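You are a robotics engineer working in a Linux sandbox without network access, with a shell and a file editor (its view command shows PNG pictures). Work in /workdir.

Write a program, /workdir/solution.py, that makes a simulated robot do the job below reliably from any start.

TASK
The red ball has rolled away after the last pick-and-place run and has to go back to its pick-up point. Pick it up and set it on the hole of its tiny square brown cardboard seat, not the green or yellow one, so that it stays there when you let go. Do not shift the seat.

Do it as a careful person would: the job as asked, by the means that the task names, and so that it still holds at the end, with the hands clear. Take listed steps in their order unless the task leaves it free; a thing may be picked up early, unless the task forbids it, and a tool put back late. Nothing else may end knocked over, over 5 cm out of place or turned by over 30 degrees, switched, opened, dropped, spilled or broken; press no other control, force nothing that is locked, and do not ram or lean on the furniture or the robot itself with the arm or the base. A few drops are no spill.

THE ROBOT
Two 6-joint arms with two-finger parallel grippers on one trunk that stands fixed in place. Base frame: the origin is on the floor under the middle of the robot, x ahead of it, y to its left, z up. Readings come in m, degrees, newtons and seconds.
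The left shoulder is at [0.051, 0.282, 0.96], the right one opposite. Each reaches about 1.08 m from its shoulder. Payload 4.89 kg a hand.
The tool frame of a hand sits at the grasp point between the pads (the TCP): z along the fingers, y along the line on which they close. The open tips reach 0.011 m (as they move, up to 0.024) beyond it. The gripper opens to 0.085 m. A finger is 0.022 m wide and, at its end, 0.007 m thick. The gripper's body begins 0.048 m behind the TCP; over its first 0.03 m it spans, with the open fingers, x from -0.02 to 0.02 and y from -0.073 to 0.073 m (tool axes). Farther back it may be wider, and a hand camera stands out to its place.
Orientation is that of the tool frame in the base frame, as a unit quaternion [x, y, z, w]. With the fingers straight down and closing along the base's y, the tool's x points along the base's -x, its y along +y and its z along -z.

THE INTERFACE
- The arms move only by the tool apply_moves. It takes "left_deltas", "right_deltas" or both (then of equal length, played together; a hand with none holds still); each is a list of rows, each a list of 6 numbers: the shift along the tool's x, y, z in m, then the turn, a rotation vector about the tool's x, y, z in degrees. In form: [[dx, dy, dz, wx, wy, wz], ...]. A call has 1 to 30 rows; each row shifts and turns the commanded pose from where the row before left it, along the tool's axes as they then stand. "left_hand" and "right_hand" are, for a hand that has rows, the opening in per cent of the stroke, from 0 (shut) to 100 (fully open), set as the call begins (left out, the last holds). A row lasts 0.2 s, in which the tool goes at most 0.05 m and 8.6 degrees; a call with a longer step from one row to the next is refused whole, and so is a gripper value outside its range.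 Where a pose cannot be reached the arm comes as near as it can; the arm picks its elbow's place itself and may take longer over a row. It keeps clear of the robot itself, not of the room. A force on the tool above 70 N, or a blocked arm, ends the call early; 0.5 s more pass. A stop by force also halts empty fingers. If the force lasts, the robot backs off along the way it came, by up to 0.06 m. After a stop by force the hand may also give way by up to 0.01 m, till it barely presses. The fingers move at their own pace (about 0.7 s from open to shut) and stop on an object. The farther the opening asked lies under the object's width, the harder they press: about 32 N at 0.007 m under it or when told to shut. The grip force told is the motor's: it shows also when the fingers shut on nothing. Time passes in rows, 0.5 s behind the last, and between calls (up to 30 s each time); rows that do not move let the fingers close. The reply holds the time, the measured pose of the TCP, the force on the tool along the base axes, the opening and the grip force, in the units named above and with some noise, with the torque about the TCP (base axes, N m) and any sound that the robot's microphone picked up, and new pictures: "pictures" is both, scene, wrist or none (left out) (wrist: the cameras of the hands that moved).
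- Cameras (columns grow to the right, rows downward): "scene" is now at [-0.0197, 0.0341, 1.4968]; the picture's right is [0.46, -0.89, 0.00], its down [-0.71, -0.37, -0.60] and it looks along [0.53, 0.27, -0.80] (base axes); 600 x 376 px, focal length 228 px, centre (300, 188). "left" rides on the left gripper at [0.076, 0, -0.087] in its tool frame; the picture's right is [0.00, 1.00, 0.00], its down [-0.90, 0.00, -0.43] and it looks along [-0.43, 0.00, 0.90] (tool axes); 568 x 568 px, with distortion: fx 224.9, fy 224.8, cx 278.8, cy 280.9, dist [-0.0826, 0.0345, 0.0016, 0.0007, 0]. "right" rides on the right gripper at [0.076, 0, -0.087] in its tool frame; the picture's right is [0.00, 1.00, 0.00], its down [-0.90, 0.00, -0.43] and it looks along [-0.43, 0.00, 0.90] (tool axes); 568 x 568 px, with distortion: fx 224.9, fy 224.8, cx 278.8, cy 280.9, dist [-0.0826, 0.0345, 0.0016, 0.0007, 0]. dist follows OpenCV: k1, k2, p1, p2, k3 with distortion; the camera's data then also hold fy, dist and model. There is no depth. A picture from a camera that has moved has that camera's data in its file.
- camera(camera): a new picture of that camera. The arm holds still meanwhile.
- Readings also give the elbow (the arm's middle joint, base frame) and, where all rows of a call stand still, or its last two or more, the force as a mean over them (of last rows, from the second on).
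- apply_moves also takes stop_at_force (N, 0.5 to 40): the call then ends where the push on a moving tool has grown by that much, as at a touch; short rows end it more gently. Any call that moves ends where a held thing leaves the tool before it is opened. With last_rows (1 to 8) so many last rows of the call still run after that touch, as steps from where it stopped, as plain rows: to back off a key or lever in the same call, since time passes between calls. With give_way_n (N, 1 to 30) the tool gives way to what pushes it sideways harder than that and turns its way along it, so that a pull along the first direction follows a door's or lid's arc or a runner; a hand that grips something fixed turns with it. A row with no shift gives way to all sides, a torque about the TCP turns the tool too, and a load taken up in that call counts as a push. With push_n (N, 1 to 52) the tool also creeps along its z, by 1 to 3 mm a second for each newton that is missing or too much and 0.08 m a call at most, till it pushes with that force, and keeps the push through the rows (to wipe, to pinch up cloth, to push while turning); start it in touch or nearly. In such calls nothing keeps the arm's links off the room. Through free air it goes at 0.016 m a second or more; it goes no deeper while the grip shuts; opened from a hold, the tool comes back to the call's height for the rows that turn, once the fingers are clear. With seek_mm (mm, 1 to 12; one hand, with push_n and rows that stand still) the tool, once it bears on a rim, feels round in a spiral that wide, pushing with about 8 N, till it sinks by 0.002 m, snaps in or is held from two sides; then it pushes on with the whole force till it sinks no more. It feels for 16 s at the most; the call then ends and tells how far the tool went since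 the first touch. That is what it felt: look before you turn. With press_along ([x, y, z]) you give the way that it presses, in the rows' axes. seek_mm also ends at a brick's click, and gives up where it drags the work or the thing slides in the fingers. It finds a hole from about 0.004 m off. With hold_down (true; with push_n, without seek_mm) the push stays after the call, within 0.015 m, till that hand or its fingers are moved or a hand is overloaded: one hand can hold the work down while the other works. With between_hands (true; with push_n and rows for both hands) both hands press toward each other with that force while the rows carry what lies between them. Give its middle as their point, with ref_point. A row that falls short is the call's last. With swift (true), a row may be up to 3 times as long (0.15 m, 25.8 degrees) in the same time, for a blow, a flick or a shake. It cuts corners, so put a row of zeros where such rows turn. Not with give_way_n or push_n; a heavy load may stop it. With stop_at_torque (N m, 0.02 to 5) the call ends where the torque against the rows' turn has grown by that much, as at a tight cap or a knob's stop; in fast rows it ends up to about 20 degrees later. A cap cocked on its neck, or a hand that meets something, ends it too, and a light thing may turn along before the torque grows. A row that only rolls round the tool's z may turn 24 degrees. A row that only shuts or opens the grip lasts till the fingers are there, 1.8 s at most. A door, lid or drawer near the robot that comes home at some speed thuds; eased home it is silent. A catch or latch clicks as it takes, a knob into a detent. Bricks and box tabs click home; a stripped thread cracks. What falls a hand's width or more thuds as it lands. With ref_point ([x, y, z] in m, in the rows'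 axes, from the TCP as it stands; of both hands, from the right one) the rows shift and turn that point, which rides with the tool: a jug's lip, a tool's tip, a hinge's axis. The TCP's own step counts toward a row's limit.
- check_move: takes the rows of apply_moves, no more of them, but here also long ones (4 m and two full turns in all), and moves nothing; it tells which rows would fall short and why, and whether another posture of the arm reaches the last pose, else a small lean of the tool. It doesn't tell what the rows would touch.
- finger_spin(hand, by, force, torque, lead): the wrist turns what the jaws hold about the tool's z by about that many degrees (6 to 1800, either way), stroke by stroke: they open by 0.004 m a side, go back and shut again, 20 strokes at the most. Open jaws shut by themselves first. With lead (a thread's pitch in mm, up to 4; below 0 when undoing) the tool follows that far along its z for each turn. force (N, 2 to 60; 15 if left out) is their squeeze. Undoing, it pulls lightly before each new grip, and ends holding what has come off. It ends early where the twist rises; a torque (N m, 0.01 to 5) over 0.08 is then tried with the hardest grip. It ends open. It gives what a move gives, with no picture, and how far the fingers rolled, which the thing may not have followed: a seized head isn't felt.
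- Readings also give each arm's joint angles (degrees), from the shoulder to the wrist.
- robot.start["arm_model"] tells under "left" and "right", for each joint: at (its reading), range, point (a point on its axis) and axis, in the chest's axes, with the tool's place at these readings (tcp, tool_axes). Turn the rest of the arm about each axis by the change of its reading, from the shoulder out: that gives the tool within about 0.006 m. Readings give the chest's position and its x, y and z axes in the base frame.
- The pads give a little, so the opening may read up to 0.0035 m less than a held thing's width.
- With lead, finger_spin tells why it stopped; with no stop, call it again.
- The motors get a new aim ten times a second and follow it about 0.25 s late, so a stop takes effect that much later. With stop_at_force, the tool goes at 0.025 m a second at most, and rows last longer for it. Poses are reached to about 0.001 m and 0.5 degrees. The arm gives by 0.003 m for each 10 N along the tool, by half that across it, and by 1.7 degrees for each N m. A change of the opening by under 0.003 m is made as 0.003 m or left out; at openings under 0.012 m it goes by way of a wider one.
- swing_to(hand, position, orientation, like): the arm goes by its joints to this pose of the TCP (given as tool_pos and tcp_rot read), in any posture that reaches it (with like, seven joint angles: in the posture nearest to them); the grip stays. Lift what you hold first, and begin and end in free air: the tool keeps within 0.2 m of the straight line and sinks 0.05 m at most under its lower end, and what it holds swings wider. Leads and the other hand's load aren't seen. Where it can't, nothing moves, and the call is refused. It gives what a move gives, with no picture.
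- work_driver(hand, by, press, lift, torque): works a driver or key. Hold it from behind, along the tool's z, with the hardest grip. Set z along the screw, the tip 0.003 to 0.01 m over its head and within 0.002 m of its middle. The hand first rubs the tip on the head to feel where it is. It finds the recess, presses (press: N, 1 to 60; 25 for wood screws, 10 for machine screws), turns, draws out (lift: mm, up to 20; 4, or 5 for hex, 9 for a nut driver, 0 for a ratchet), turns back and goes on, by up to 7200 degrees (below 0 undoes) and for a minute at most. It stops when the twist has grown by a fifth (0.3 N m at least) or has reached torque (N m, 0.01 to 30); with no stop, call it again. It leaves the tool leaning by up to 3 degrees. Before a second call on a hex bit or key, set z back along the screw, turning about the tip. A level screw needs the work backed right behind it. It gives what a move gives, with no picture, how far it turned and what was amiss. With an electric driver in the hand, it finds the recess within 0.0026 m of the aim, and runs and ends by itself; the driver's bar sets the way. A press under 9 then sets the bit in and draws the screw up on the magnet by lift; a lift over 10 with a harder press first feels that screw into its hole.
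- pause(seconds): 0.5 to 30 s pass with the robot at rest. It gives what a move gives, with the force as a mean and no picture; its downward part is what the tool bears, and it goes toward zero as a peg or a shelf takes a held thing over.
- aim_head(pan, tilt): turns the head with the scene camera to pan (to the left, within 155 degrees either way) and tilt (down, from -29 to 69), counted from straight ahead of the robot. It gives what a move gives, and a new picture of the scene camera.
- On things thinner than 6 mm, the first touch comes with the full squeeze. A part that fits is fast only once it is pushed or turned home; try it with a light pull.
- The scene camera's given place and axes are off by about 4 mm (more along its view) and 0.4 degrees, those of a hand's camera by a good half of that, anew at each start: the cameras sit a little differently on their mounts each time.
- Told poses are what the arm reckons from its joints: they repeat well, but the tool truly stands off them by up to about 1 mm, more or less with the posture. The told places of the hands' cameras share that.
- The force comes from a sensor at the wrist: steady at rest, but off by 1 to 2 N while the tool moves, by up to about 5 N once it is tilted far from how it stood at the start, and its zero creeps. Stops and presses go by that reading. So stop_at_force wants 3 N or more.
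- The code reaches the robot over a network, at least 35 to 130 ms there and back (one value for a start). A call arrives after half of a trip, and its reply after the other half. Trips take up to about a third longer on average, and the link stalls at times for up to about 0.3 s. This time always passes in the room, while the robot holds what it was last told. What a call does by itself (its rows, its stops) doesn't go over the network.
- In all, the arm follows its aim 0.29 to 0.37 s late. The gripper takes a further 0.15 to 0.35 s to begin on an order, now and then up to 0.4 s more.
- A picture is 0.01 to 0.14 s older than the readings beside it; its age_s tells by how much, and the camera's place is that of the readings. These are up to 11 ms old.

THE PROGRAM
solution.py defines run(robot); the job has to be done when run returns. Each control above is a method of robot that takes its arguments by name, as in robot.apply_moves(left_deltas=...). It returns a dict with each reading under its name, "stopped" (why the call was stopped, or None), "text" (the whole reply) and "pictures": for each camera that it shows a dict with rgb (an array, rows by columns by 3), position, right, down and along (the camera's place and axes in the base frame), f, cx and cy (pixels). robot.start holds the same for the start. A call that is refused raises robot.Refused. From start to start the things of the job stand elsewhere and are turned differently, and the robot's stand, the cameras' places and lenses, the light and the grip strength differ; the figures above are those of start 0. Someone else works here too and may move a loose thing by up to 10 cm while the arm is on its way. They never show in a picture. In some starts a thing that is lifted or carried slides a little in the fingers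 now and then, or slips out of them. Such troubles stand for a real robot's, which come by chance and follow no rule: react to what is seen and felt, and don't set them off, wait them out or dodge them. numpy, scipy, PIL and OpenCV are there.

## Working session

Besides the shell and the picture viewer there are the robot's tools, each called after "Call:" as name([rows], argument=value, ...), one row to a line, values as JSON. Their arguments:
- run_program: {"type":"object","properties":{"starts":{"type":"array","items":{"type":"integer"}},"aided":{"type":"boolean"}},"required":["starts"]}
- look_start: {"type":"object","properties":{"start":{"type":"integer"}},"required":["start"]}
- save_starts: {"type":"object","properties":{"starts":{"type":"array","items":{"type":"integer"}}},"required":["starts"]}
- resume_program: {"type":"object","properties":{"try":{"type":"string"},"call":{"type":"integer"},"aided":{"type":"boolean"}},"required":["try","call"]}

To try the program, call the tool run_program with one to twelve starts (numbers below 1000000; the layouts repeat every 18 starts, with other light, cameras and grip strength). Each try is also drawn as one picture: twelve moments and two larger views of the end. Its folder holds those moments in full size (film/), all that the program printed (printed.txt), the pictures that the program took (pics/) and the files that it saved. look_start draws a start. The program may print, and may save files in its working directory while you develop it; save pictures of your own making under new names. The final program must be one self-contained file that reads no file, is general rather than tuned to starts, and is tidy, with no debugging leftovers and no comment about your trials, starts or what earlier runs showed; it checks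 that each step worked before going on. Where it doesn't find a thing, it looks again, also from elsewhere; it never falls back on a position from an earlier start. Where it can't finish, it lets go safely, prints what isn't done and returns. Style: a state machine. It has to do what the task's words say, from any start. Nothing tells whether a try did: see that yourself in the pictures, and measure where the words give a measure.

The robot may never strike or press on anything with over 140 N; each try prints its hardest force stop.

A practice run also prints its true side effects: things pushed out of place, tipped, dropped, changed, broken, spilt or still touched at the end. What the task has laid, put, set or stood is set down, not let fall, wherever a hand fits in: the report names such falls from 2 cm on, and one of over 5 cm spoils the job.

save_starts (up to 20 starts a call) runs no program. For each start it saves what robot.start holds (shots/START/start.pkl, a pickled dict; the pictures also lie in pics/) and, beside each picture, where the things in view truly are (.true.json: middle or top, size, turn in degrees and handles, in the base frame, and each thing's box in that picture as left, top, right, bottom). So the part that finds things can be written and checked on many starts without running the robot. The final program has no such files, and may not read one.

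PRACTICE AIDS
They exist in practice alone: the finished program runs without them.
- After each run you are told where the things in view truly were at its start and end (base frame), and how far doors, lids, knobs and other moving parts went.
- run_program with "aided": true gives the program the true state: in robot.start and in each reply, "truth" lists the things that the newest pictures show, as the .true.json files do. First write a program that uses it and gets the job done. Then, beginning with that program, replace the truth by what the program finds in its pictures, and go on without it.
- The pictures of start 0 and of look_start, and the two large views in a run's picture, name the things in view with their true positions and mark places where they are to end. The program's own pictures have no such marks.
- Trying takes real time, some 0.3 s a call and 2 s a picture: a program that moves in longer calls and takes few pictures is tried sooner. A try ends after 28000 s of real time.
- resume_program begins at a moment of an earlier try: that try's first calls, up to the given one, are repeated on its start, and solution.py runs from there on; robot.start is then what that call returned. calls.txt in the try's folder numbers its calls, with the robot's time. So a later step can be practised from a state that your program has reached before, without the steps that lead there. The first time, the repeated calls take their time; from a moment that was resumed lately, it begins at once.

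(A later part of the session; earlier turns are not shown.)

View /workdir/v/m_scene0.png

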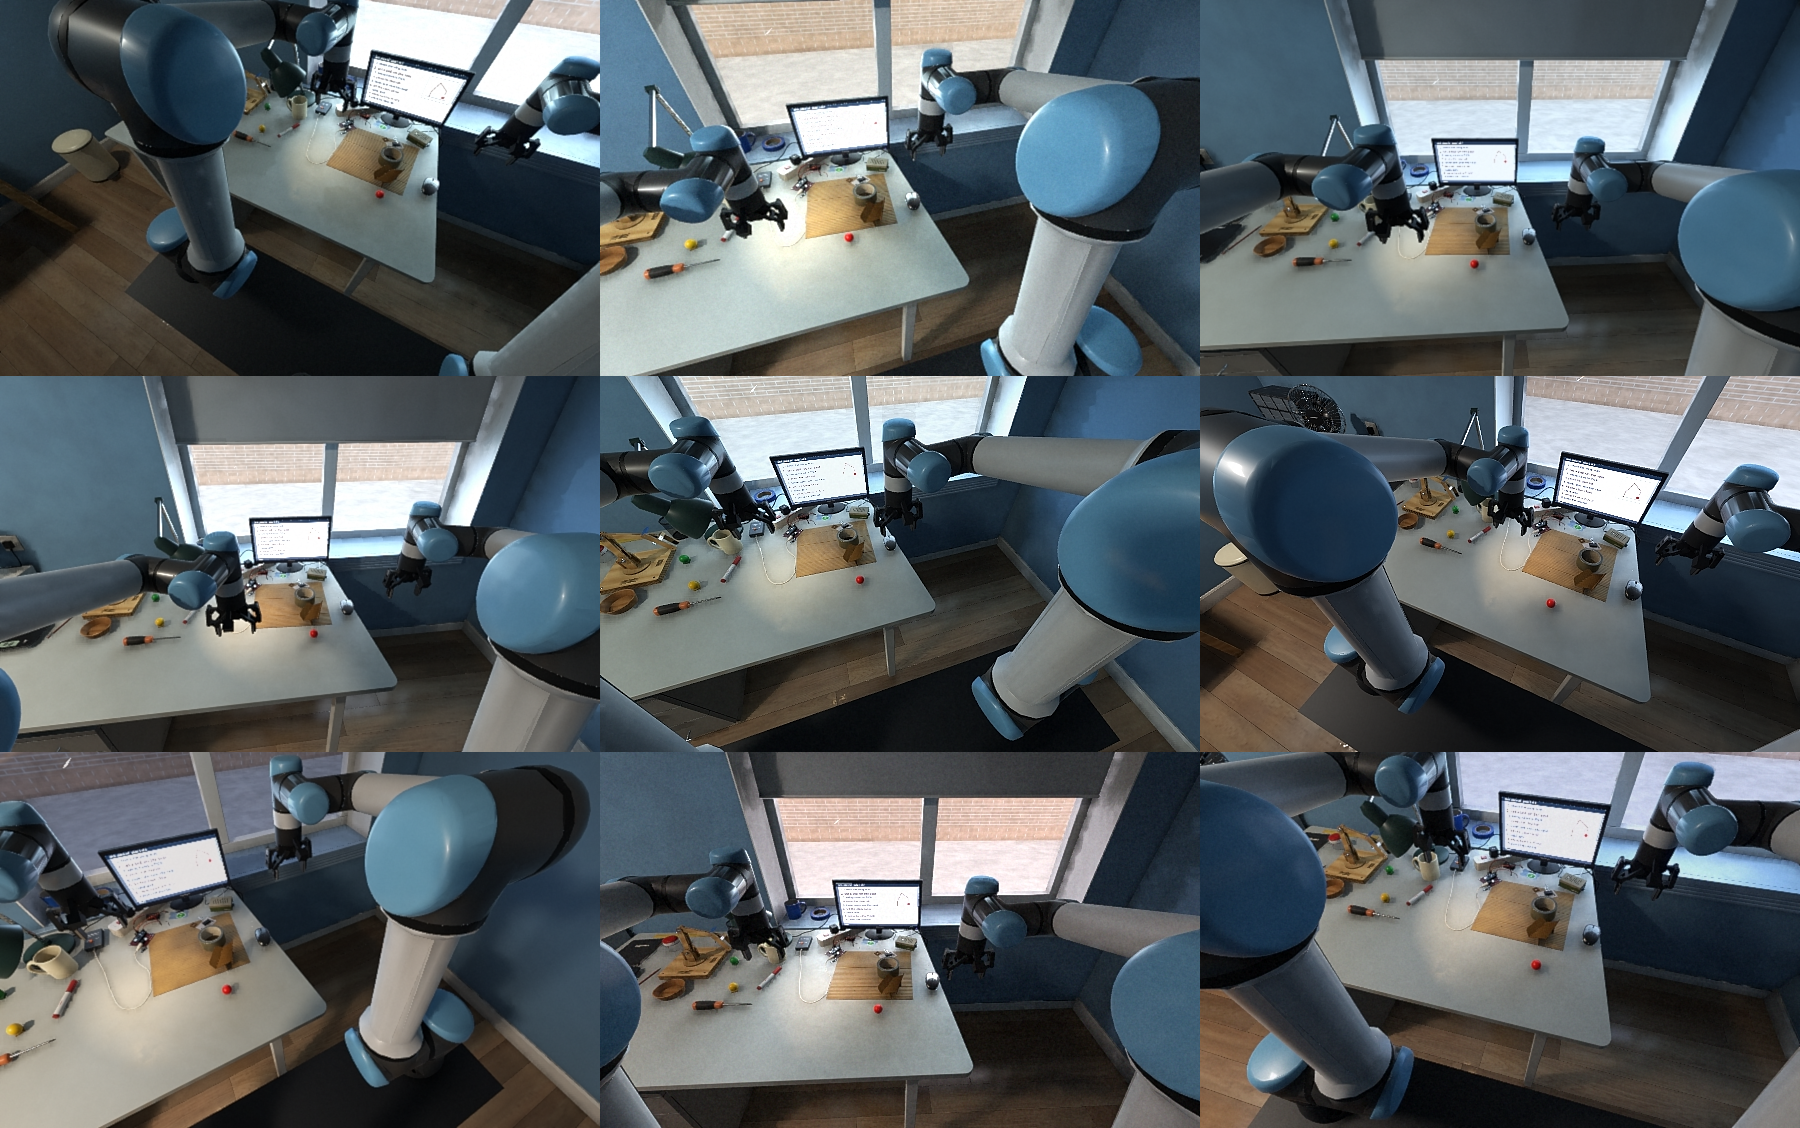

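```bash
cd /workdir; python3 -c "
from PIL import Image
M=Image.new('RGB',(568*3,568*2))
for i,s in enumerate([4,6,16]):
    M.paste(Image.open(f'shots/{s}/pics/000_right.png'),(568*i,0))
    M.paste(Image.open(f'shots/{s}/pics/000_left.png'),(568*i,568))
M.save('v/w.png')
im=Image.open('shots/6/pics/000_scene.png').crop((60,60,300,270)).resize((1200,1050),Image.BICUBIC); im.save('v/z.png')
"
python3 -c "
import json
names={}
for s in range(18):
    th={}
    for c in ['scene','left','right']:
        for t in json.load(open(f'/workdir/shots/{s}/pics/000_{c}.true.json'))['things']:
            th.setdefault(t['name'],t)
    seat=th['brown ball seat']['top']
    for n,t in th.items():
        p=t.get('centre',t.get('top'))
        names.setdefault(n,[]).append([round(p[0]-seat[0],3),round(p[1]-seat[1],3),p[2],t.get('size'),t.get('foot_top_z')])
for n,v in names.items():
    print(n,len(v),v[0] if n!='red ball' else [x[:2] for x in v])
"
```

```text
red ball 18 [[-0.339, -0.063], [-0.325, 0.04], [-0.347, -0.007], [-0.349, -0.058], [-0.382, -0.056], [-0.39, 0.039], [-0.376, -0.034], [-0.349, -0.012], [-0.385, -0.067], [-0.353, -0.08], [-0.401, -0.087], [-0.389, -0.008], [-0.39, -0.04], [-0.405, 0.023], [-0.347, -0.056], [-0.393, -0.068], [-0.401, -0.019], [-0.402, -0.028]]
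brown ball seat 18 [0.0, 0.0, 0.757, [0.022, 0.022], None]
lamp shade 18 [-0.29, 0.39, 1.127, None, None]
right mouse button 18 [-0.184, -0.247, 0.774, None, None]
mouse wheel 15 [-0.18, -0.234, 0.773, None, None]
left mouse button 18 [-0.18, -0.221, 0.774, None, None]
computer mouse 18 [-0.206, -0.231, 0.766, [0.056, 0.1, 0.033], [0.75, 0.783]]
cardboard chute 18 [-0.261, -0.062, 0.792, [0.105, 0.088, 0.078], [0.753, 0.831]]
white power cable 17 [-0.156, 0.273, 0.753, None, None]
duct tape roll 16 [-0.134, -0.05, 0.777, [0.096, 0.096, 0.048], [0.753, 0.801]]
lamp arm 8 [-0.123, 0.485, 1.189, None, None]
beige computer lid 2 [0.06, -0.141, 0.781, [0.095, 0.06, 0.01], [0.776, 0.787]]
green mini computer 2 [0.06, -0.141, 0.763, [0.095, 0.06, 0.026], [0.75, 0.776]]
binder clip 2 [-0.012, -0.052, 0.76, [0.032, 0.024, 0.013], [0.753, 0.766]]
binder clip jaw 2 [-0.011, -0.052, 0.761, None, None]
cardboard sheet 11 [-0.133, 0.017, 0.751, [0.337, 0.306, 0.003], [0.75, 0.753]]
marker pen 12 [-0.156, 0.444, 0.759, [0.135, 0.02, 0.018], [0.75, 0.768]]
cross screwdriver 4 [-0.301, 0.564, 0.765, [0.204, 0.034, 0.031], [0.75, 0.781]]
three-pin coupler 11 [-0.052, 0.204, 0.751, [0.013, 0.008, 0.003], [0.75, 0.753]]
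yellow ball 4 [-0.216, 0.564, 0.77, [0.033, 0.033, 0.033], [0.754, 0.787]]
yellow ball seat 2 [-0.216, 0.564, 0.752, [0.023, 0.023, 0.004], [0.75, 0.754]]
white power plug 10 [-0.032, 0.208, 0.763, [0.013, 0.013, 0.038], [0.753, 0.772]]
controller board 2 [0.011, 0.199, 0.768, [0.073, 0.074, 0.036], [0.75, 0.786]]
mouse receiver plug 2 [0.034, -0.181, 0.767, [0.014, 0.007, 0.02], [0.764, 0.77]]
three-pin plug 7 [-0.044, 0.195, 0.751, [0.008, 0.003, 0.02], [0.75, 0.753]]
brown jumper wire 1 [0.052, 0.154, 0.809, None, None]
red jumper wire 1 [0.052, 0.158, 0.809, None, None]
monitor power button 2 [0.099, -0.166, 0.834, None, None]
```

View /workdir/v/w.png

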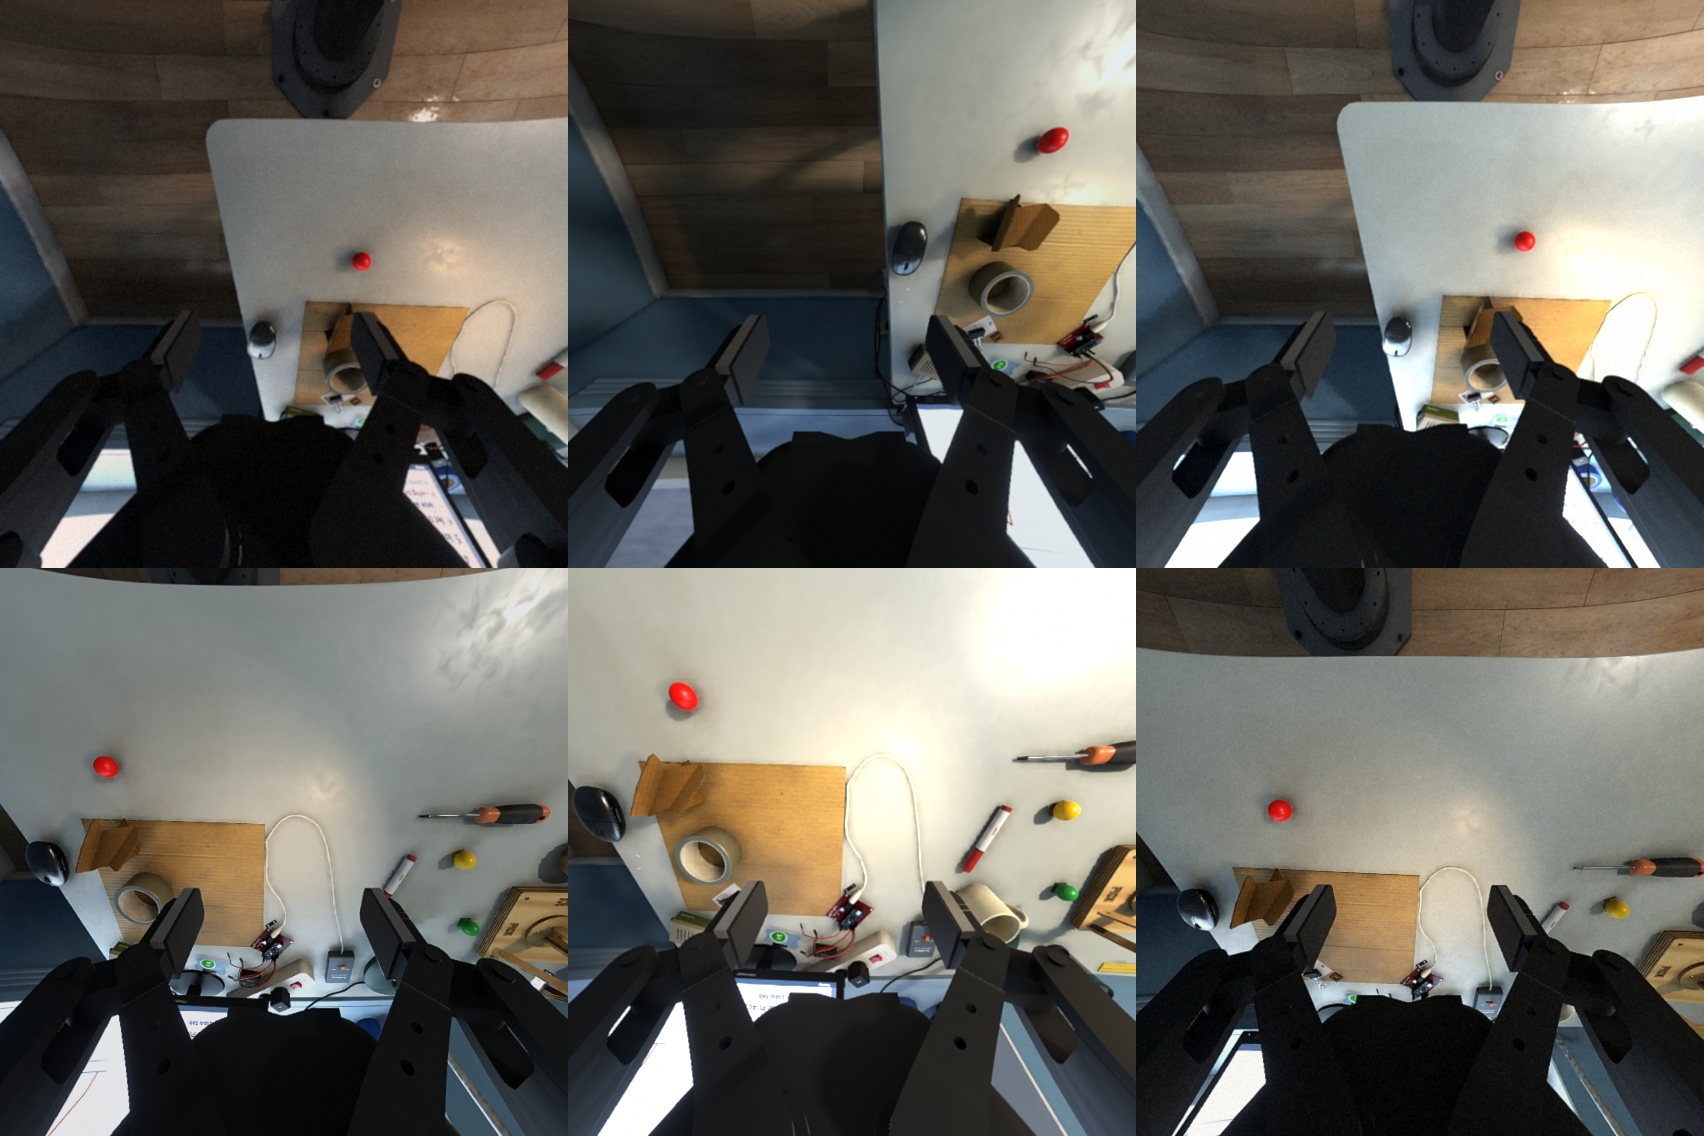

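View /workdir/v/z.png

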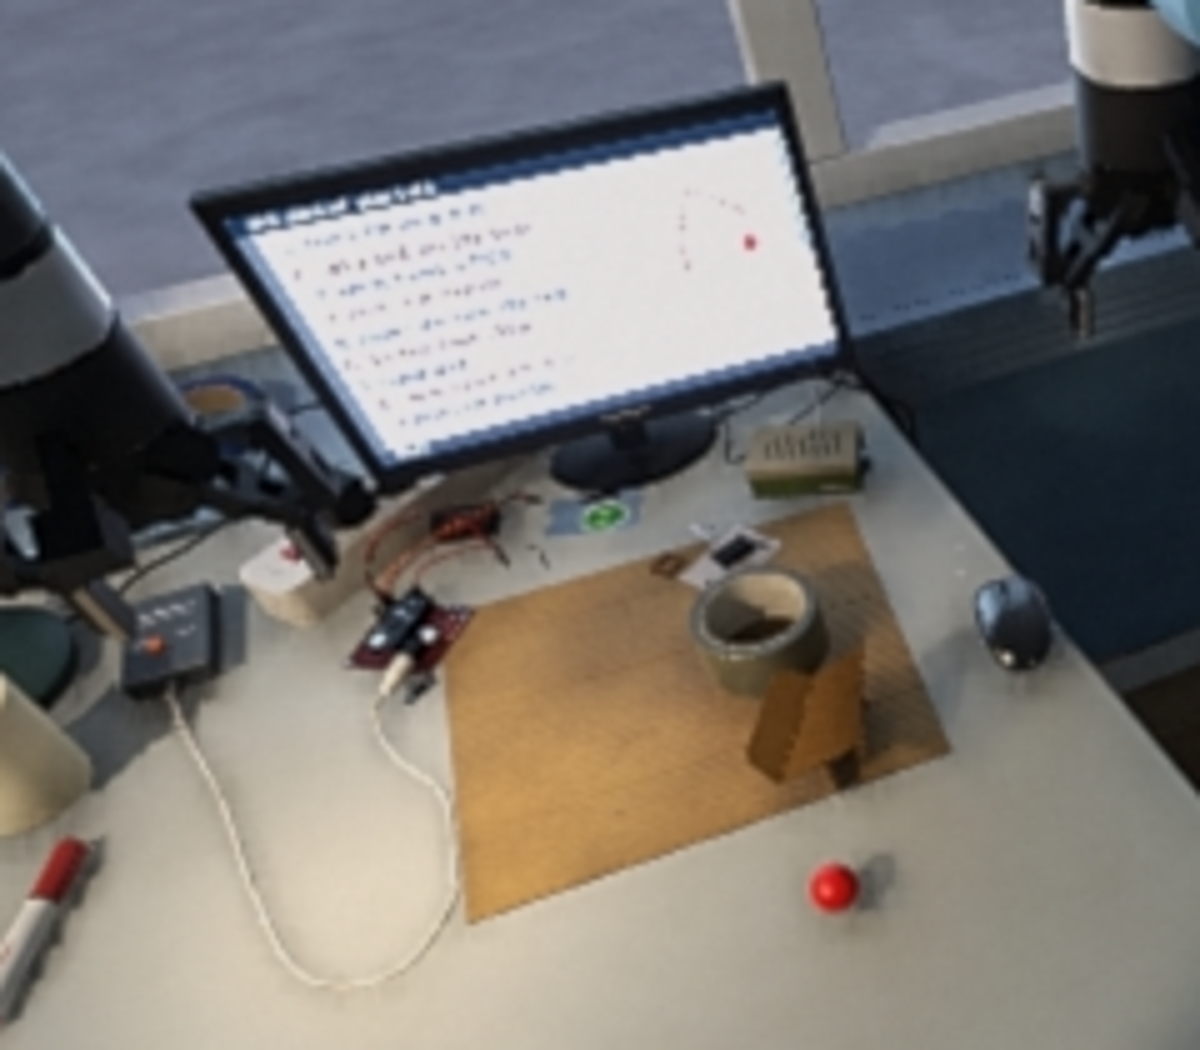

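```bash
mkdir -p /workdir/dev; cd /workdir/dev; cat > kin.py <<'EOF'
import numpy as np, pickle
from scipy.spatial.transform import Rotation as Rot
def load(s): return pickle.load(open(f'/workdir/shots/{s}/start.pkl','rb'))
class Arm:
    def __init__(s, st, hand):
        m=st['arm_model'][hand]; C=np.array(st['chest axes']).T; c=np.array(st['chest position'])
        use=[i for i,r in enumerate(m['range']) if r[1]>r[0]]
        s.at=np.radians(m['at'])[use]; s.rng=np.radians(m['range'])[use]
        s.pt=np.array(m['point'])[use]@C.T+c; s.ax=np.array(m['axis'])[use]@C.T; s.ax/=np.linalg.norm(s.ax,axis=1)[:,None]
        s.tcp=C@m['tcp']+c; s.R=Rot.from_matrix(C@np.array(m['tool_axes']).T).as_matrix()
    def fk(s,q):
        R=np.eye(3); t=np.zeros(3); P=[];A=[]
        for p,a,d in zip(s.pt,s.ax,q-s.at):
            P.append(R@p+t);A.append(R@a)
            Q=Rot.from_rotvec(a*d).as_matrix()
            t=t+R@(p-Q@p); R=R@Q
        return R@s.tcp+t,R@s.R,np.array(P),np.array(A)
    def ik(s,p,R,q=None,n=60):
        q=s.at.copy() if q is None else q.copy()
        for _ in range(n):
            p0,R0,P,A=s.fk(q)
            e=np.r_[p-p0,0.3*Rot.from_matrix(R@R0.T).as_rotvec()]
            if np.linalg.norm(e)<1e-5: break
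            J=np.r_[np.cross(A,p0-P).T,0.3*A.T]
            d=np.linalg.solve(J.T@J+1e-4*np.eye(6),J.T@e)
            q+=d*min(1,0.4/np.abs(d).max())
            q[:5]=np.clip(q[:5],s.rng[:5,0],s.rng[:5,1])
        return q,np.linalg.norm(e)
def orient(tilt,az,roll):
    R0=np.diag([-1.,1,-1])
    return Rot.from_euler('z',az,degrees=True).as_matrix()@Rot.from_euler('y',-tilt,degrees=True).as_matrix()@R0@Rot.from_euler('z',roll,degrees=True).as_matrix()
EOF
python3 -c "
from kin import *
np.set_printoptions(precision=3,suppress=True,linewidth=200)
st=load(3)
a=Arm(st,'right')
print(a.fk(a.at)[0],st['right_tool_pos'])
seat=np.array([1.066,-0.094,0.7725])
for az in [-10,0,10,20,30,40,50,60,70]:
  for tilt in range(25,70,2):
    R=orient(tilt,az,0)
    q,e=a.ik(seat-R[:,2]*0.012,R)
    if e<1e-4 and np.degrees(q[2])>8:
        _,_,P,A=a.fk(q)
        print(az,tilt,np.degrees(q),'w1',P[3]-seat,'w2',P[4]-seat);break
"

```

```text
[ 0.628 -0.424  1.014] [0.6277, -0.4244, 1.0142]
0 43 [ 12.754  89.434  11.333 143.059  98.657   9.393] w1 [-0.217 -0.14   0.119] w2 [-0.245 -0.016  0.119]
10 39 [ 10.79   88.507  10.906 138.416  90.495   0.607] w1 [-0.21  -0.167  0.135] w2 [-0.234 -0.042  0.135]
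20 39 [  9.     87.033  13.899 139.418  83.101  -8.597] w1 [-0.208 -0.192  0.135] w2 [-0.228 -0.067  0.135]
30 39 [  7.283  88.142  11.215 136.12   75.933 -18.029] w1 [-0.202 -0.216  0.138] w2 [-0.218 -0.09   0.138]
40 43 [  5.233  88.438  12.465 138.361  67.112 -26.923] w1 [-0.2   -0.245  0.125] w2 [-0.212 -0.119  0.125]
50 51 [  2.64   92.3     8.695 140.912  55.13  -34.357] w1 [-0.198 -0.282  0.096] w2 [-0.204 -0.155  0.096]
```

```bash
cd /workdir/dev; python3 -c "
from kin import *
import json
np.set_printoptions(precision=3,suppress=True,linewidth=200)
done=set()
for s in range(18):
  st=load(s)
  seat=[t for t in json.load(open(f'/workdir/shots/{s}/pics/000_scene.true.json'))['things'] if t['name']=='brown ball seat'][0]['top']
  if tuple(seat) in done: continue
  done.add(tuple(seat))
  seat=np.array(seat)+[0,0,0.0155]
  for hand,sg in (('right',1),('left',-1)):
    a=Arm(st,hand)
    d=seat-a.pt[0]
    az=np.degrees(np.arctan2(d[1],d[0]))+sg*8
    for tilt in range(20,60,1):
      R=orient(tilt,az,0)
      q,e=a.ik(seat-R[:,2]*0.012,R)
      if e<1e-4 and np.degrees(q[2])>12:
        q0=q.copy()
        for r in (60,120,180): q,e=a.ik(seat-R[:,2]*0.012,orient(tilt,az,sg*r),q)
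        _,_,P,A=a.fk(q)
        print(s,seat,hand,round(az),tilt,np.degrees(q).round(),'w1',P[3]-seat,'w2',P[4]-seat);break
"
cat > /workdir/solution.py <<'EOF'
import numpy as np, pickle
from scipy.spatial.transform import Rotation as Rot
def orient(tilt,az,roll):
    R0=np.diag([-1.,1,-1])
    return Rot.from_euler('z',az,degrees=True).as_matrix()@Rot.from_euler('y',-tilt,degrees=True).as_matrix()@R0@Rot.from_euler('z',roll,degrees=True).as_matrix()
class H:
    def __init__(s,robot,hand):
        s.r=robot;s.h=hand;s.last=robot.start;s.ang=np.zeros(3)
    def pose(s): return np.array(s.last[s.h+'_tool_pos']),Rot.from_quat(s.last[s.h+'_tcp_rot']).as_matrix()
    def go(s,p,ang=None,step=0.03,**kw):
        ang=s.ang if ang is None else np.array(ang,float)
        p0,R0=s.pose(); p=np.array(p)
        n=int(max(1,np.ceil(np.linalg.norm(p-p0)/step),np.ceil(np.abs(ang-s.ang).sum()/7.5)))
        rows=[];pc,Rc=p0,R0
        for i in range(1,n+1):
            pn=p0+(p-p0)*i/n; Rn=orient(*(s.ang+(ang-s.ang)*i/n))
            rows.append([*(Rc.T@(pn-pc)),*Rot.from_matrix(Rc.T@Rn).as_rotvec(degrees=True)]);pc,Rc=pn,Rn
        for i in range(0,n,30):
            s.last=s.r.apply_moves(**{s.h+'_deltas':[[float(x) for x in r] for r in rows[i:i+30]]},**kw)
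        s.ang=ang
        p1,R1=s.pose()
        print(s.h,'err',(p1-p).round(4),Rot.from_matrix(R1@orient(*ang).T).as_rotvec(degrees=True).round(2),s.last['stopped'],s.last[s.h+'_joint angles'],s.last[s.h+'_force'],s.last['time_s'])
def run(robot):
    T={t['name']:t for t in robot.start['truth']}
    seat=np.array(T['brown ball seat']['top']); ball=np.array(T['red ball']['centre'])
    L=H(robot,'left');R=H(robot,'right')
    p,_=L.pose(); L.go([0.36,p[1],p[2]]); L.go([0.36,0.35,1.05])
    az=np.degrees(np.arctan2(seat[1]+0.42,seat[0]-0.06))+8
    R.go([seat[0]-0.3,seat[1]-0.1,1.0],[30,az,180])
    log=[]
    def shot(cam='right'):
        r=robot.camera(camera=cam); log.append(r); 
    shot(); print(log[-1]['text'])
    R.go([seat[0]-0.15,seat[1],0.95],[30,az,180]);shot()
    R.go([seat[0]-0.06,seat[1],0.90],[40,az,180]);shot()
    R.go([seat[0]-0.03,seat[1],0.84],[42,az,180]);shot();shot('scene')
    R.go([seat[0]-0.012,seat[1],0.80],[42,az,180],right_hand=50);shot();shot('scene');shot('left')
    R.go([seat[0]-0.06,seat[1],0.90],[40,az,180])
    pickle.dump(log,open('log.pkl','wb'))
EOF
```

```text
0 [0.916 0.056 0.772] right 37 20 [ 20.  74.  30. 123.  84. 164.] w1 [-0.116 -0.204  0.206] w2 [-0.158 -0.084  0.206]
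0 [0.916 0.056 0.772] left -31 20 [ 13.  64.  50. 134.  84. 163.] w1 [-0.138  0.19   0.206] w2 [-0.166  0.066  0.206]
1 [ 0.916 -0.044  0.772] right 32 20 [ 14.  65.  49. 133.  84. 163.] w1 [-0.135 -0.192  0.206] w2 [-0.166 -0.068  0.206]
1 [ 0.916 -0.044  0.772] left -36 20 [ 19.  73.  33. 125.  84. 164.] w1 [-0.118  0.203  0.206] w2 [-0.159  0.082  0.206]
2 [1.016 0.056 0.772] right 34 45 [ 16.  89.  13. 146.  77. 167.] w1 [-0.182 -0.244  0.111] w2 [-0.218 -0.122  0.111]
2 [1.016 0.056 0.772] left -29 26 [ 11.  84.  12. 122.  82. 164.] w1 [-0.161  0.196  0.186] w2 [-0.186  0.072  0.186]
3 [ 1.066 -0.094  0.772] right 26 39 [  8.  87.  13. 138.  79. 166.] w1 [-0.205 -0.207  0.136] w2 [-0.222 -0.081  0.136]
4 [0.966 0.006 0.772] right 33 20 [ 16.  82.  14. 115.  84. 164.] w1 [-0.128 -0.196  0.206] w2 [-0.163 -0.074  0.206]
4 [0.966 0.006 0.772] left -33 20 [ 15.  80.  19. 118.  84. 164.] w1 [-0.131  0.194  0.206] w2 [-0.164  0.072  0.206]
5 [0.866 0.006 0.772] right 36 20 [ 18.  62.  56. 137.  84. 163.] w1 [-0.122 -0.201  0.206] w2 [-0.16  -0.08   0.206]
5 [0.866 0.006 0.772] left -35 20 [ 17.  61.  58. 138.  84. 163.] w1 [-0.124  0.199  0.206] w2 [-0.161  0.078  0.206]
8 [0.916 0.106 0.772] right 40 21 [ 22.  82.  14. 116.  84. 164.] w1 [-0.109 -0.211  0.203] w2 [-0.157 -0.094  0.203]
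8 [0.916 0.106 0.772] left -28 20 [ 10.  62.  56. 137.  84. 163.] w1 [-0.148  0.182  0.206] w2 [-0.17   0.057  0.206]
9 [ 0.866 -0.094  0.772] right 30 20 [ 11.  56.  68. 143.  84. 162.] w1 [-0.143 -0.187  0.206] w2 [-0.168 -0.062  0.206]
9 [ 0.866 -0.094  0.772] left -41 20 [ 23.  69.  41. 129.  84. 163.] w1 [-0.104  0.21   0.206] w2 [-0.153  0.093  0.206]
10 [ 0.966 -0.044  0.772] right 31 20 [ 13.  75.  29. 123.  84. 164.] w1 [-0.138 -0.189  0.206] w2 [-0.167 -0.066  0.206]
10 [ 0.966 -0.044  0.772] left -35 25 [ 18.  83.  15. 121.  83. 164.] w1 [-0.136  0.211  0.19 ] w2 [-0.175  0.09   0.19 ]
11 [0.916 0.006 0.772] right 34 20 [ 17.  69.  41. 129.  84. 163.] w1 [-0.125 -0.198  0.206] w2 [-0.162 -0.077  0.206]
11 [0.916 0.006 0.772] left -34 20 [ 16.  68.  43. 130.  84. 163.] w1 [-0.128  0.197  0.206] w2 [-0.163  0.074  0.206]
16 [0.966 0.056 0.772] right 36 27 [ 18.  83.  15. 124.  82. 164.] w1 [-0.139 -0.216  0.183] w2 [-0.179 -0.095  0.183]
16 [0.966 0.056 0.772] left -30 20 [ 12.  73.  32. 124.  84. 164.] w1 [-0.14   0.188  0.206] w2 [-0.168  0.064  0.206]
```

Call:
run_program(starts=[0,3], aided=true)

```text
start 0: the program ran to its end; ended at 21 s after 17 calls; force stops 0; side effects: none; picture: runs/002_start0/film.png
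truly, at the start (base frame, m): red ball middle [0.577, -0.007, 0.766], turned -15.0 degrees; brown ball seat top [0.916, 0.056, 0.757], turned -48.0 degrees; lamp shade middle [0.626, 0.446, 1.127], turned to -0.0 degrees (shut 0.0, open -35.0); right mouse button middle [0.732, -0.191, 0.774], slid to -0.0 (shut 0.0, open 0.001); mouse wheel middle [0.736, -0.178, 0.773], turned to 0.0 degrees (shut 0.0, open 360.0); left mouse button middle [0.736, -0.165, 0.774], slid to -0.0 (shut 0.0, open 0.001); computer mouse middle [0.71, -0.175, 0.766], turned -98.0 degrees; cardboard chute middle [0.655, -0.006, 0.792], turned -90.0 degrees; white power cable middle [0.76, 0.329, 0.753]; duct tape roll middle [0.782, 0.006, 0.777], turned -90.0 degrees; lamp arm middle [0.793, 0.541, 1.189], turned to -0.0 degrees (shut 0.0, open 30.0); beige computer lid middle [0.976, -0.085, 0.781], turned -112.0 degrees; green mini computer middle [0.976, -0.085, 0.763], turned -112.0 degrees; binder clip middle [0.904, 0.004, 0.76], turned -70.0 degrees; binder clip jaw middle [0.905, 0.004, 0.761], turned to -0.0 degrees (shut 0.0, open 28.0); cardboard sheet middle [0.783, 0.073, 0.751], turned -92.0 degrees
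truly, at the end (base frame, m): red ball middle [0.577, -0.007, 0.766], turned -15.0 degrees; brown ball seat top [0.916, 0.056, 0.757], turned -48.0 degrees; duct tape roll middle [0.782, 0.006, 0.777], turned -90.0 degrees; binder clip jaw middle [0.905, 0.004, 0.761], turned to -0.0 degrees (shut 0.0, open 28.0); brown ball seat middle [0.916, 0.056, 0.755], turned -48.0 degrees; white card middle [0.897, 0.007, 0.753], turned -144.0 degrees; cardboard sheet middle [0.783, 0.073, 0.751], turned -92.0 degrees; upper clip handle middle [0.933, 0.014, 0.759], turned to 0.0 degrees (shut 0.0, open 145.0); lower clip handle middle [0.933, 0.014, 0.754], turned to 0.0 degrees (shut 0.0, open 176.0); monitor screen middle [1.04, 0.044, 0.95], turned to -0.0 degrees (shut 0.0, open 16.0); red jumper wire middle [0.966, 0.185, 0.783]; single wire socket middle [0.972, 0.148, 0.751], turned -170.0 degrees; brown jumper wire middle [0.968, 0.21, 0.809]; red jumper wire middle [0.968, 0.214, 0.809]; foil sachet middle [1.012, 0.099, 0.753]; beige computer lid middle [0.976, -0.085, 0.781], turned -112.0 degrees
truly, parts that move: lamp shade turns from 0 (shut) to -35 (open) degrees: -0 at the start, -0 to -0 on the way, -0 at the end; right mouse button slides from 0 (shut) to 1 (open) mm: -0 at the start, -0 to -0 on the way, -0 at the end; mouse wheel turns from 0 (shut) to 360 (open) degrees: 0 at the start, 0 to 0 on the way, 0 at the end; left mouse button slides from 0 (shut) to 1 (open) mm: -0 at the start, -0 to -0 on the way, -0 at the end; lamp arm turns from 0 (shut) to 30 (open) degrees: -0 at the start, -0 to -0 on the way, -0 at the end; binder clip jaw turns from 0 (shut) to 28 (open) degrees: -0 at the start, -0 to -0 on the way, -0 at the end; upper clip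 handle turns from 0 (shut) to 145 (open) degrees: 0 at the start, 0 to 0 on the way, 0 at the end; lower clip handle turns from 0 (shut) to 176 (open) degrees: 0 at the start, 0 to 0 on the way, 0 at the end
left err [-0.0006  0.0004  0.0005] [-0.11 -0.23  0.  ] None [6.4, -24.1, 0.0, 120.8, 96.9, 90.0, 6.4] [0.2, -0.2, 0.1] 2.6
left err [-0.0006 -0.0003  0.    ] [0.23 0.23 0.  ] None [-12.5, -30.0, 0.0, 125.2, 95.1, 90.2, -12.5] [-0.7, -0.5, -0.1] 4.2
right err [-0.0001 -0.0003  0.0005] [0.17 0.11 0.03] None [19.3, 15.5, 0.0, 106.5, 150.7, 81.1, 164.5] [-0.8, -0.1, -0.7] 12.2
taken
right err [-0.0002 -0.0001 -0.0009] [0.07 0.31 0.16] None [22.9, 40.9, 0.0, 74.9, 144.8, 82.8, 167.6] [-1.0, 0.1, -0.9] 14.4
right err [ 0.0006 -0.0008  0.0015] [-0.43 -0.26  0.11] None [19.7, 53.3, 0.0, 65.7, 157.6, 79.2, 166.1] [-0.6, 0.3, -2.0] 16.0
right err [-0.0001  0.0002 -0.0001] [-0.09 -0.29 -0.18] None [18.9, 61.5, 0.0, 60.8, 163.1, 78.1, 166.3] [-1.1, 0.2, -0.6] 17.4
right err [0.0001 0.0005 0.    ] [ 0.29  0.07 -0.1 ] None [18.3, 67.0, 0.0, 55.6, 163.1, 77.4, 166.2] [-1.6, -0.2, -1.1] 19.2
right err [-0.0001  0.      0.0001] [-0.    0.19 -0.09] None [19.7, 53.3, 0.0, 65.8, 157.7, 78.9, 166.6] [-0.6, 1.1, -1.2] 21.0

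start 3: the program ran to its end; ended at 22 s after 17 calls; force stops 0; side effects: none; picture: runs/002_start3/film.png
truly, at the start (base frame, m): red ball middle [0.717, -0.152, 0.766], turned -122.0 degrees; brown ball seat top [1.066, -0.094, 0.757], turned -48.0 degrees; lamp shade middle [0.776, 0.296, 1.127], turned to -0.0 degrees (shut 0.0, open -35.0); computer mouse middle [0.86, -0.325, 0.766], turned -98.0 degrees; right mouse button middle [0.882, -0.341, 0.774], slid to -0.0 (shut 0.0, open 0.001); left mouse button middle [0.886, -0.315, 0.774], slid to -0.0 (shut 0.0, open 0.001); cardboard chute middle [0.805, -0.156, 0.792], turned -90.0 degrees; white power cable middle [0.91, 0.179, 0.753]
truly, at the end (base frame, m): red ball middle [0.717, -0.152, 0.766], turned -122.0 degrees; brown ball seat top [1.066, -0.094, 0.757], turned -48.0 degrees; duct tape roll middle [0.932, -0.144, 0.777], turned -90.0 degrees; binder clip jaw middle [1.055, -0.146, 0.761], turned to -0.0 degrees (shut 0.0, open 28.0); brown ball seat middle [1.066, -0.094, 0.755], turned -48.0 degrees; white card middle [1.047, -0.143, 0.753], turned -144.0 degrees; upper clip handle middle [1.083, -0.135, 0.759], turned to 0.0 degrees (shut 0.0, open 145.0); cardboard sheet middle [0.933, -0.077, 0.751], turned -92.0 degrees; lower clip handle middle [1.083, -0.135, 0.754], turned to 0.0 degrees (shut 0.0, open 176.0); monitor screen middle [1.189, -0.106, 0.95], turned to -0.0 degrees (shut 0.0, open 16.0); red jumper wire middle [1.116, 0.036, 0.783]; single wire socket middle [1.122, -0.002, 0.751], turned -170.0 degrees; brown jumper wire middle [1.117, 0.06, 0.809]; red jumper wire middle [1.118, 0.064, 0.809]; foil sachet middle [1.162, -0.05, 0.753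]; beige computer lid middle [1.127, -0.234, 0.781], turned -112.0 degrees
truly, parts that move: lamp shade turns from 0 (shut) to -35 (open) degrees: -0 at the start, -0 to -0 on the way, -0 at the end; right mouse button slides from 0 (shut) to 1 (open) mm: -0 at the start, -0 to -0 on the way, -0 at the end; left mouse button slides from 0 (shut) to 1 (open) mm: -0 at the start, -0 to -0 on the way, -0 at the end; monitor screen turns from 0 (shut) to 16 (open) degrees: -0 at the start, -0 to -0 on the way, -0 at the end; mouse wheel turns from 0 (shut) to 360 (open) degrees: 0 at the start, 0 to 0 on the way, 0 at the end; binder clip jaw turns from 0 (shut) to 28 (open) degrees: -0 at the start, -0 to -0 on the way, -0 at the end; upper clip handle turns from 0 (shut) to 145 (open) degrees: 0 at the start, 0 to 0 on the way, 0 at the end; lower clip handle turns from 0 (shut) to 176 (open) degrees: 0 at the start, 0 to 0 on the way, 0 at the end
left err [ 0.0001 -0.0001  0.    ] [ 0.   -0.11  0.  ] None [28.2, -6.5, 0.0, 119.8, 113.4, 90.0, 28.3] [0.5, 0.1, 0.0] 2.2
left err [-0.0006  0.      0.0005] [-0.23  0.    0.  ] None [-12.8, -30.2, 0.0, 125.3, 95.1, 89.8, -12.8] [0.0, -0.3, -0.3] 4.7
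right err [-0.0005  0.0005  0.0007] [-0.07  0.11  0.13] None [3.7, 24.1, 0.0, 94.1, 146.1, 79.0, 160.4] [0.1, 0.4, 0.7] 12.6
taken
right err [ 0.     -0.0002 -0.0005] [0.03 0.14 0.16] None [10.3, 49.8, 0.0, 58.5, 137.2, 82.2, 166.3] [0.1, 0.2, 0.7] 14.8
right err [ 0.0005 -0.0006  0.0006] [-0.1  -0.24 -0.18] None [8.6, 64.6, 0.0, 43.1, 146.7, 79.1, 166.7] [0.4, 0.2, 1.0] 16.7
right err [-0.0006 -0.0001  0.0005] [ 0.03 -0.07 -0.21] None [8.2, 74.2, 0.0, 33.8, 148.7, 78.3, 166.7] [1.0, 1.0, 1.6] 18.1
right err [-0.0004  0.0003 -0.0001] [ 0.09  0.17 -0.15] None [8.0, 82.4, 0.0, 22.6, 145.4, 78.1, 166.6] [0.6, 0.4, 1.2] 20.0
right err [ 0.001  -0.0008 -0.0005] [ 0.13 -0.34  0.27] None [8.5, 64.8, 0.0, 43.1, 146.9, 78.7, 166.3] [0.9, 0.4, 0.8] 21.8
```

```bash
cd /workdir; ls runs/002_start0 runs/002_start0/pics; cat runs/002_start0/calls.txt | cut -c1-150 | head -20; python3 -c "
from PIL import Image
import glob
f=sorted(glob.glob('runs/002_start0/pics/*_right.png'))
print(f)
M=Image.new('RGB',(568*3,568*2))
for i,p in enumerate(f[-5:]): M.paste(Image.open(p),(568*(i%3),568*(i//3)))
M.paste(Image.open(sorted(glob.glob('runs/002_start0/pics/*_left.png'))[-1]),(568*2,568))
M.save('v/w.png')"
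```

```text
runs/002_start0:
calls.txt
film
film.png
log.pkl
pics
printed.txt
solution.py

runs/002_start0/pics:
000_left.json
000_left.png
000_right.json
000_right.png
000_scene.json
000_scene.png
006_right.json
006_right.png
008_right.json
008_right.png
011_right.json
011_right.png
013_right.json
013_right.png
014_scene.json
014_scene.png
016_right.json
016_right.png
017_scene.json
017_scene.png
018_left.json
018_left.png
1 2.6 s apply_moves
2 4.2 s apply_moves
3 10.9 s apply_moves
4 12.2 s apply_moves
5 12.3 s camera
6 14.4 s apply_moves
7 14.5 s camera
8 16.0 s apply_moves
9 16.1 s camera
10 17.4 s apply_moves
11 17.4 s camera
12 17.6 s camera
13 19.2 s apply_moves
14 19.3 s camera
15 19.4 s camera
16 19.5 s camera
17 21.0 s apply_moves
['runs/002_start0/pics/000_right.png', 'runs/002_start0/pics/006_right.png', 'runs/002_start0/pics/008_right.png', 'runs/002_start0/pics/011_right.png', 'runs/002_start0/pics/013_right.png', 'runs/002_start0/pics/016_right.png']
```

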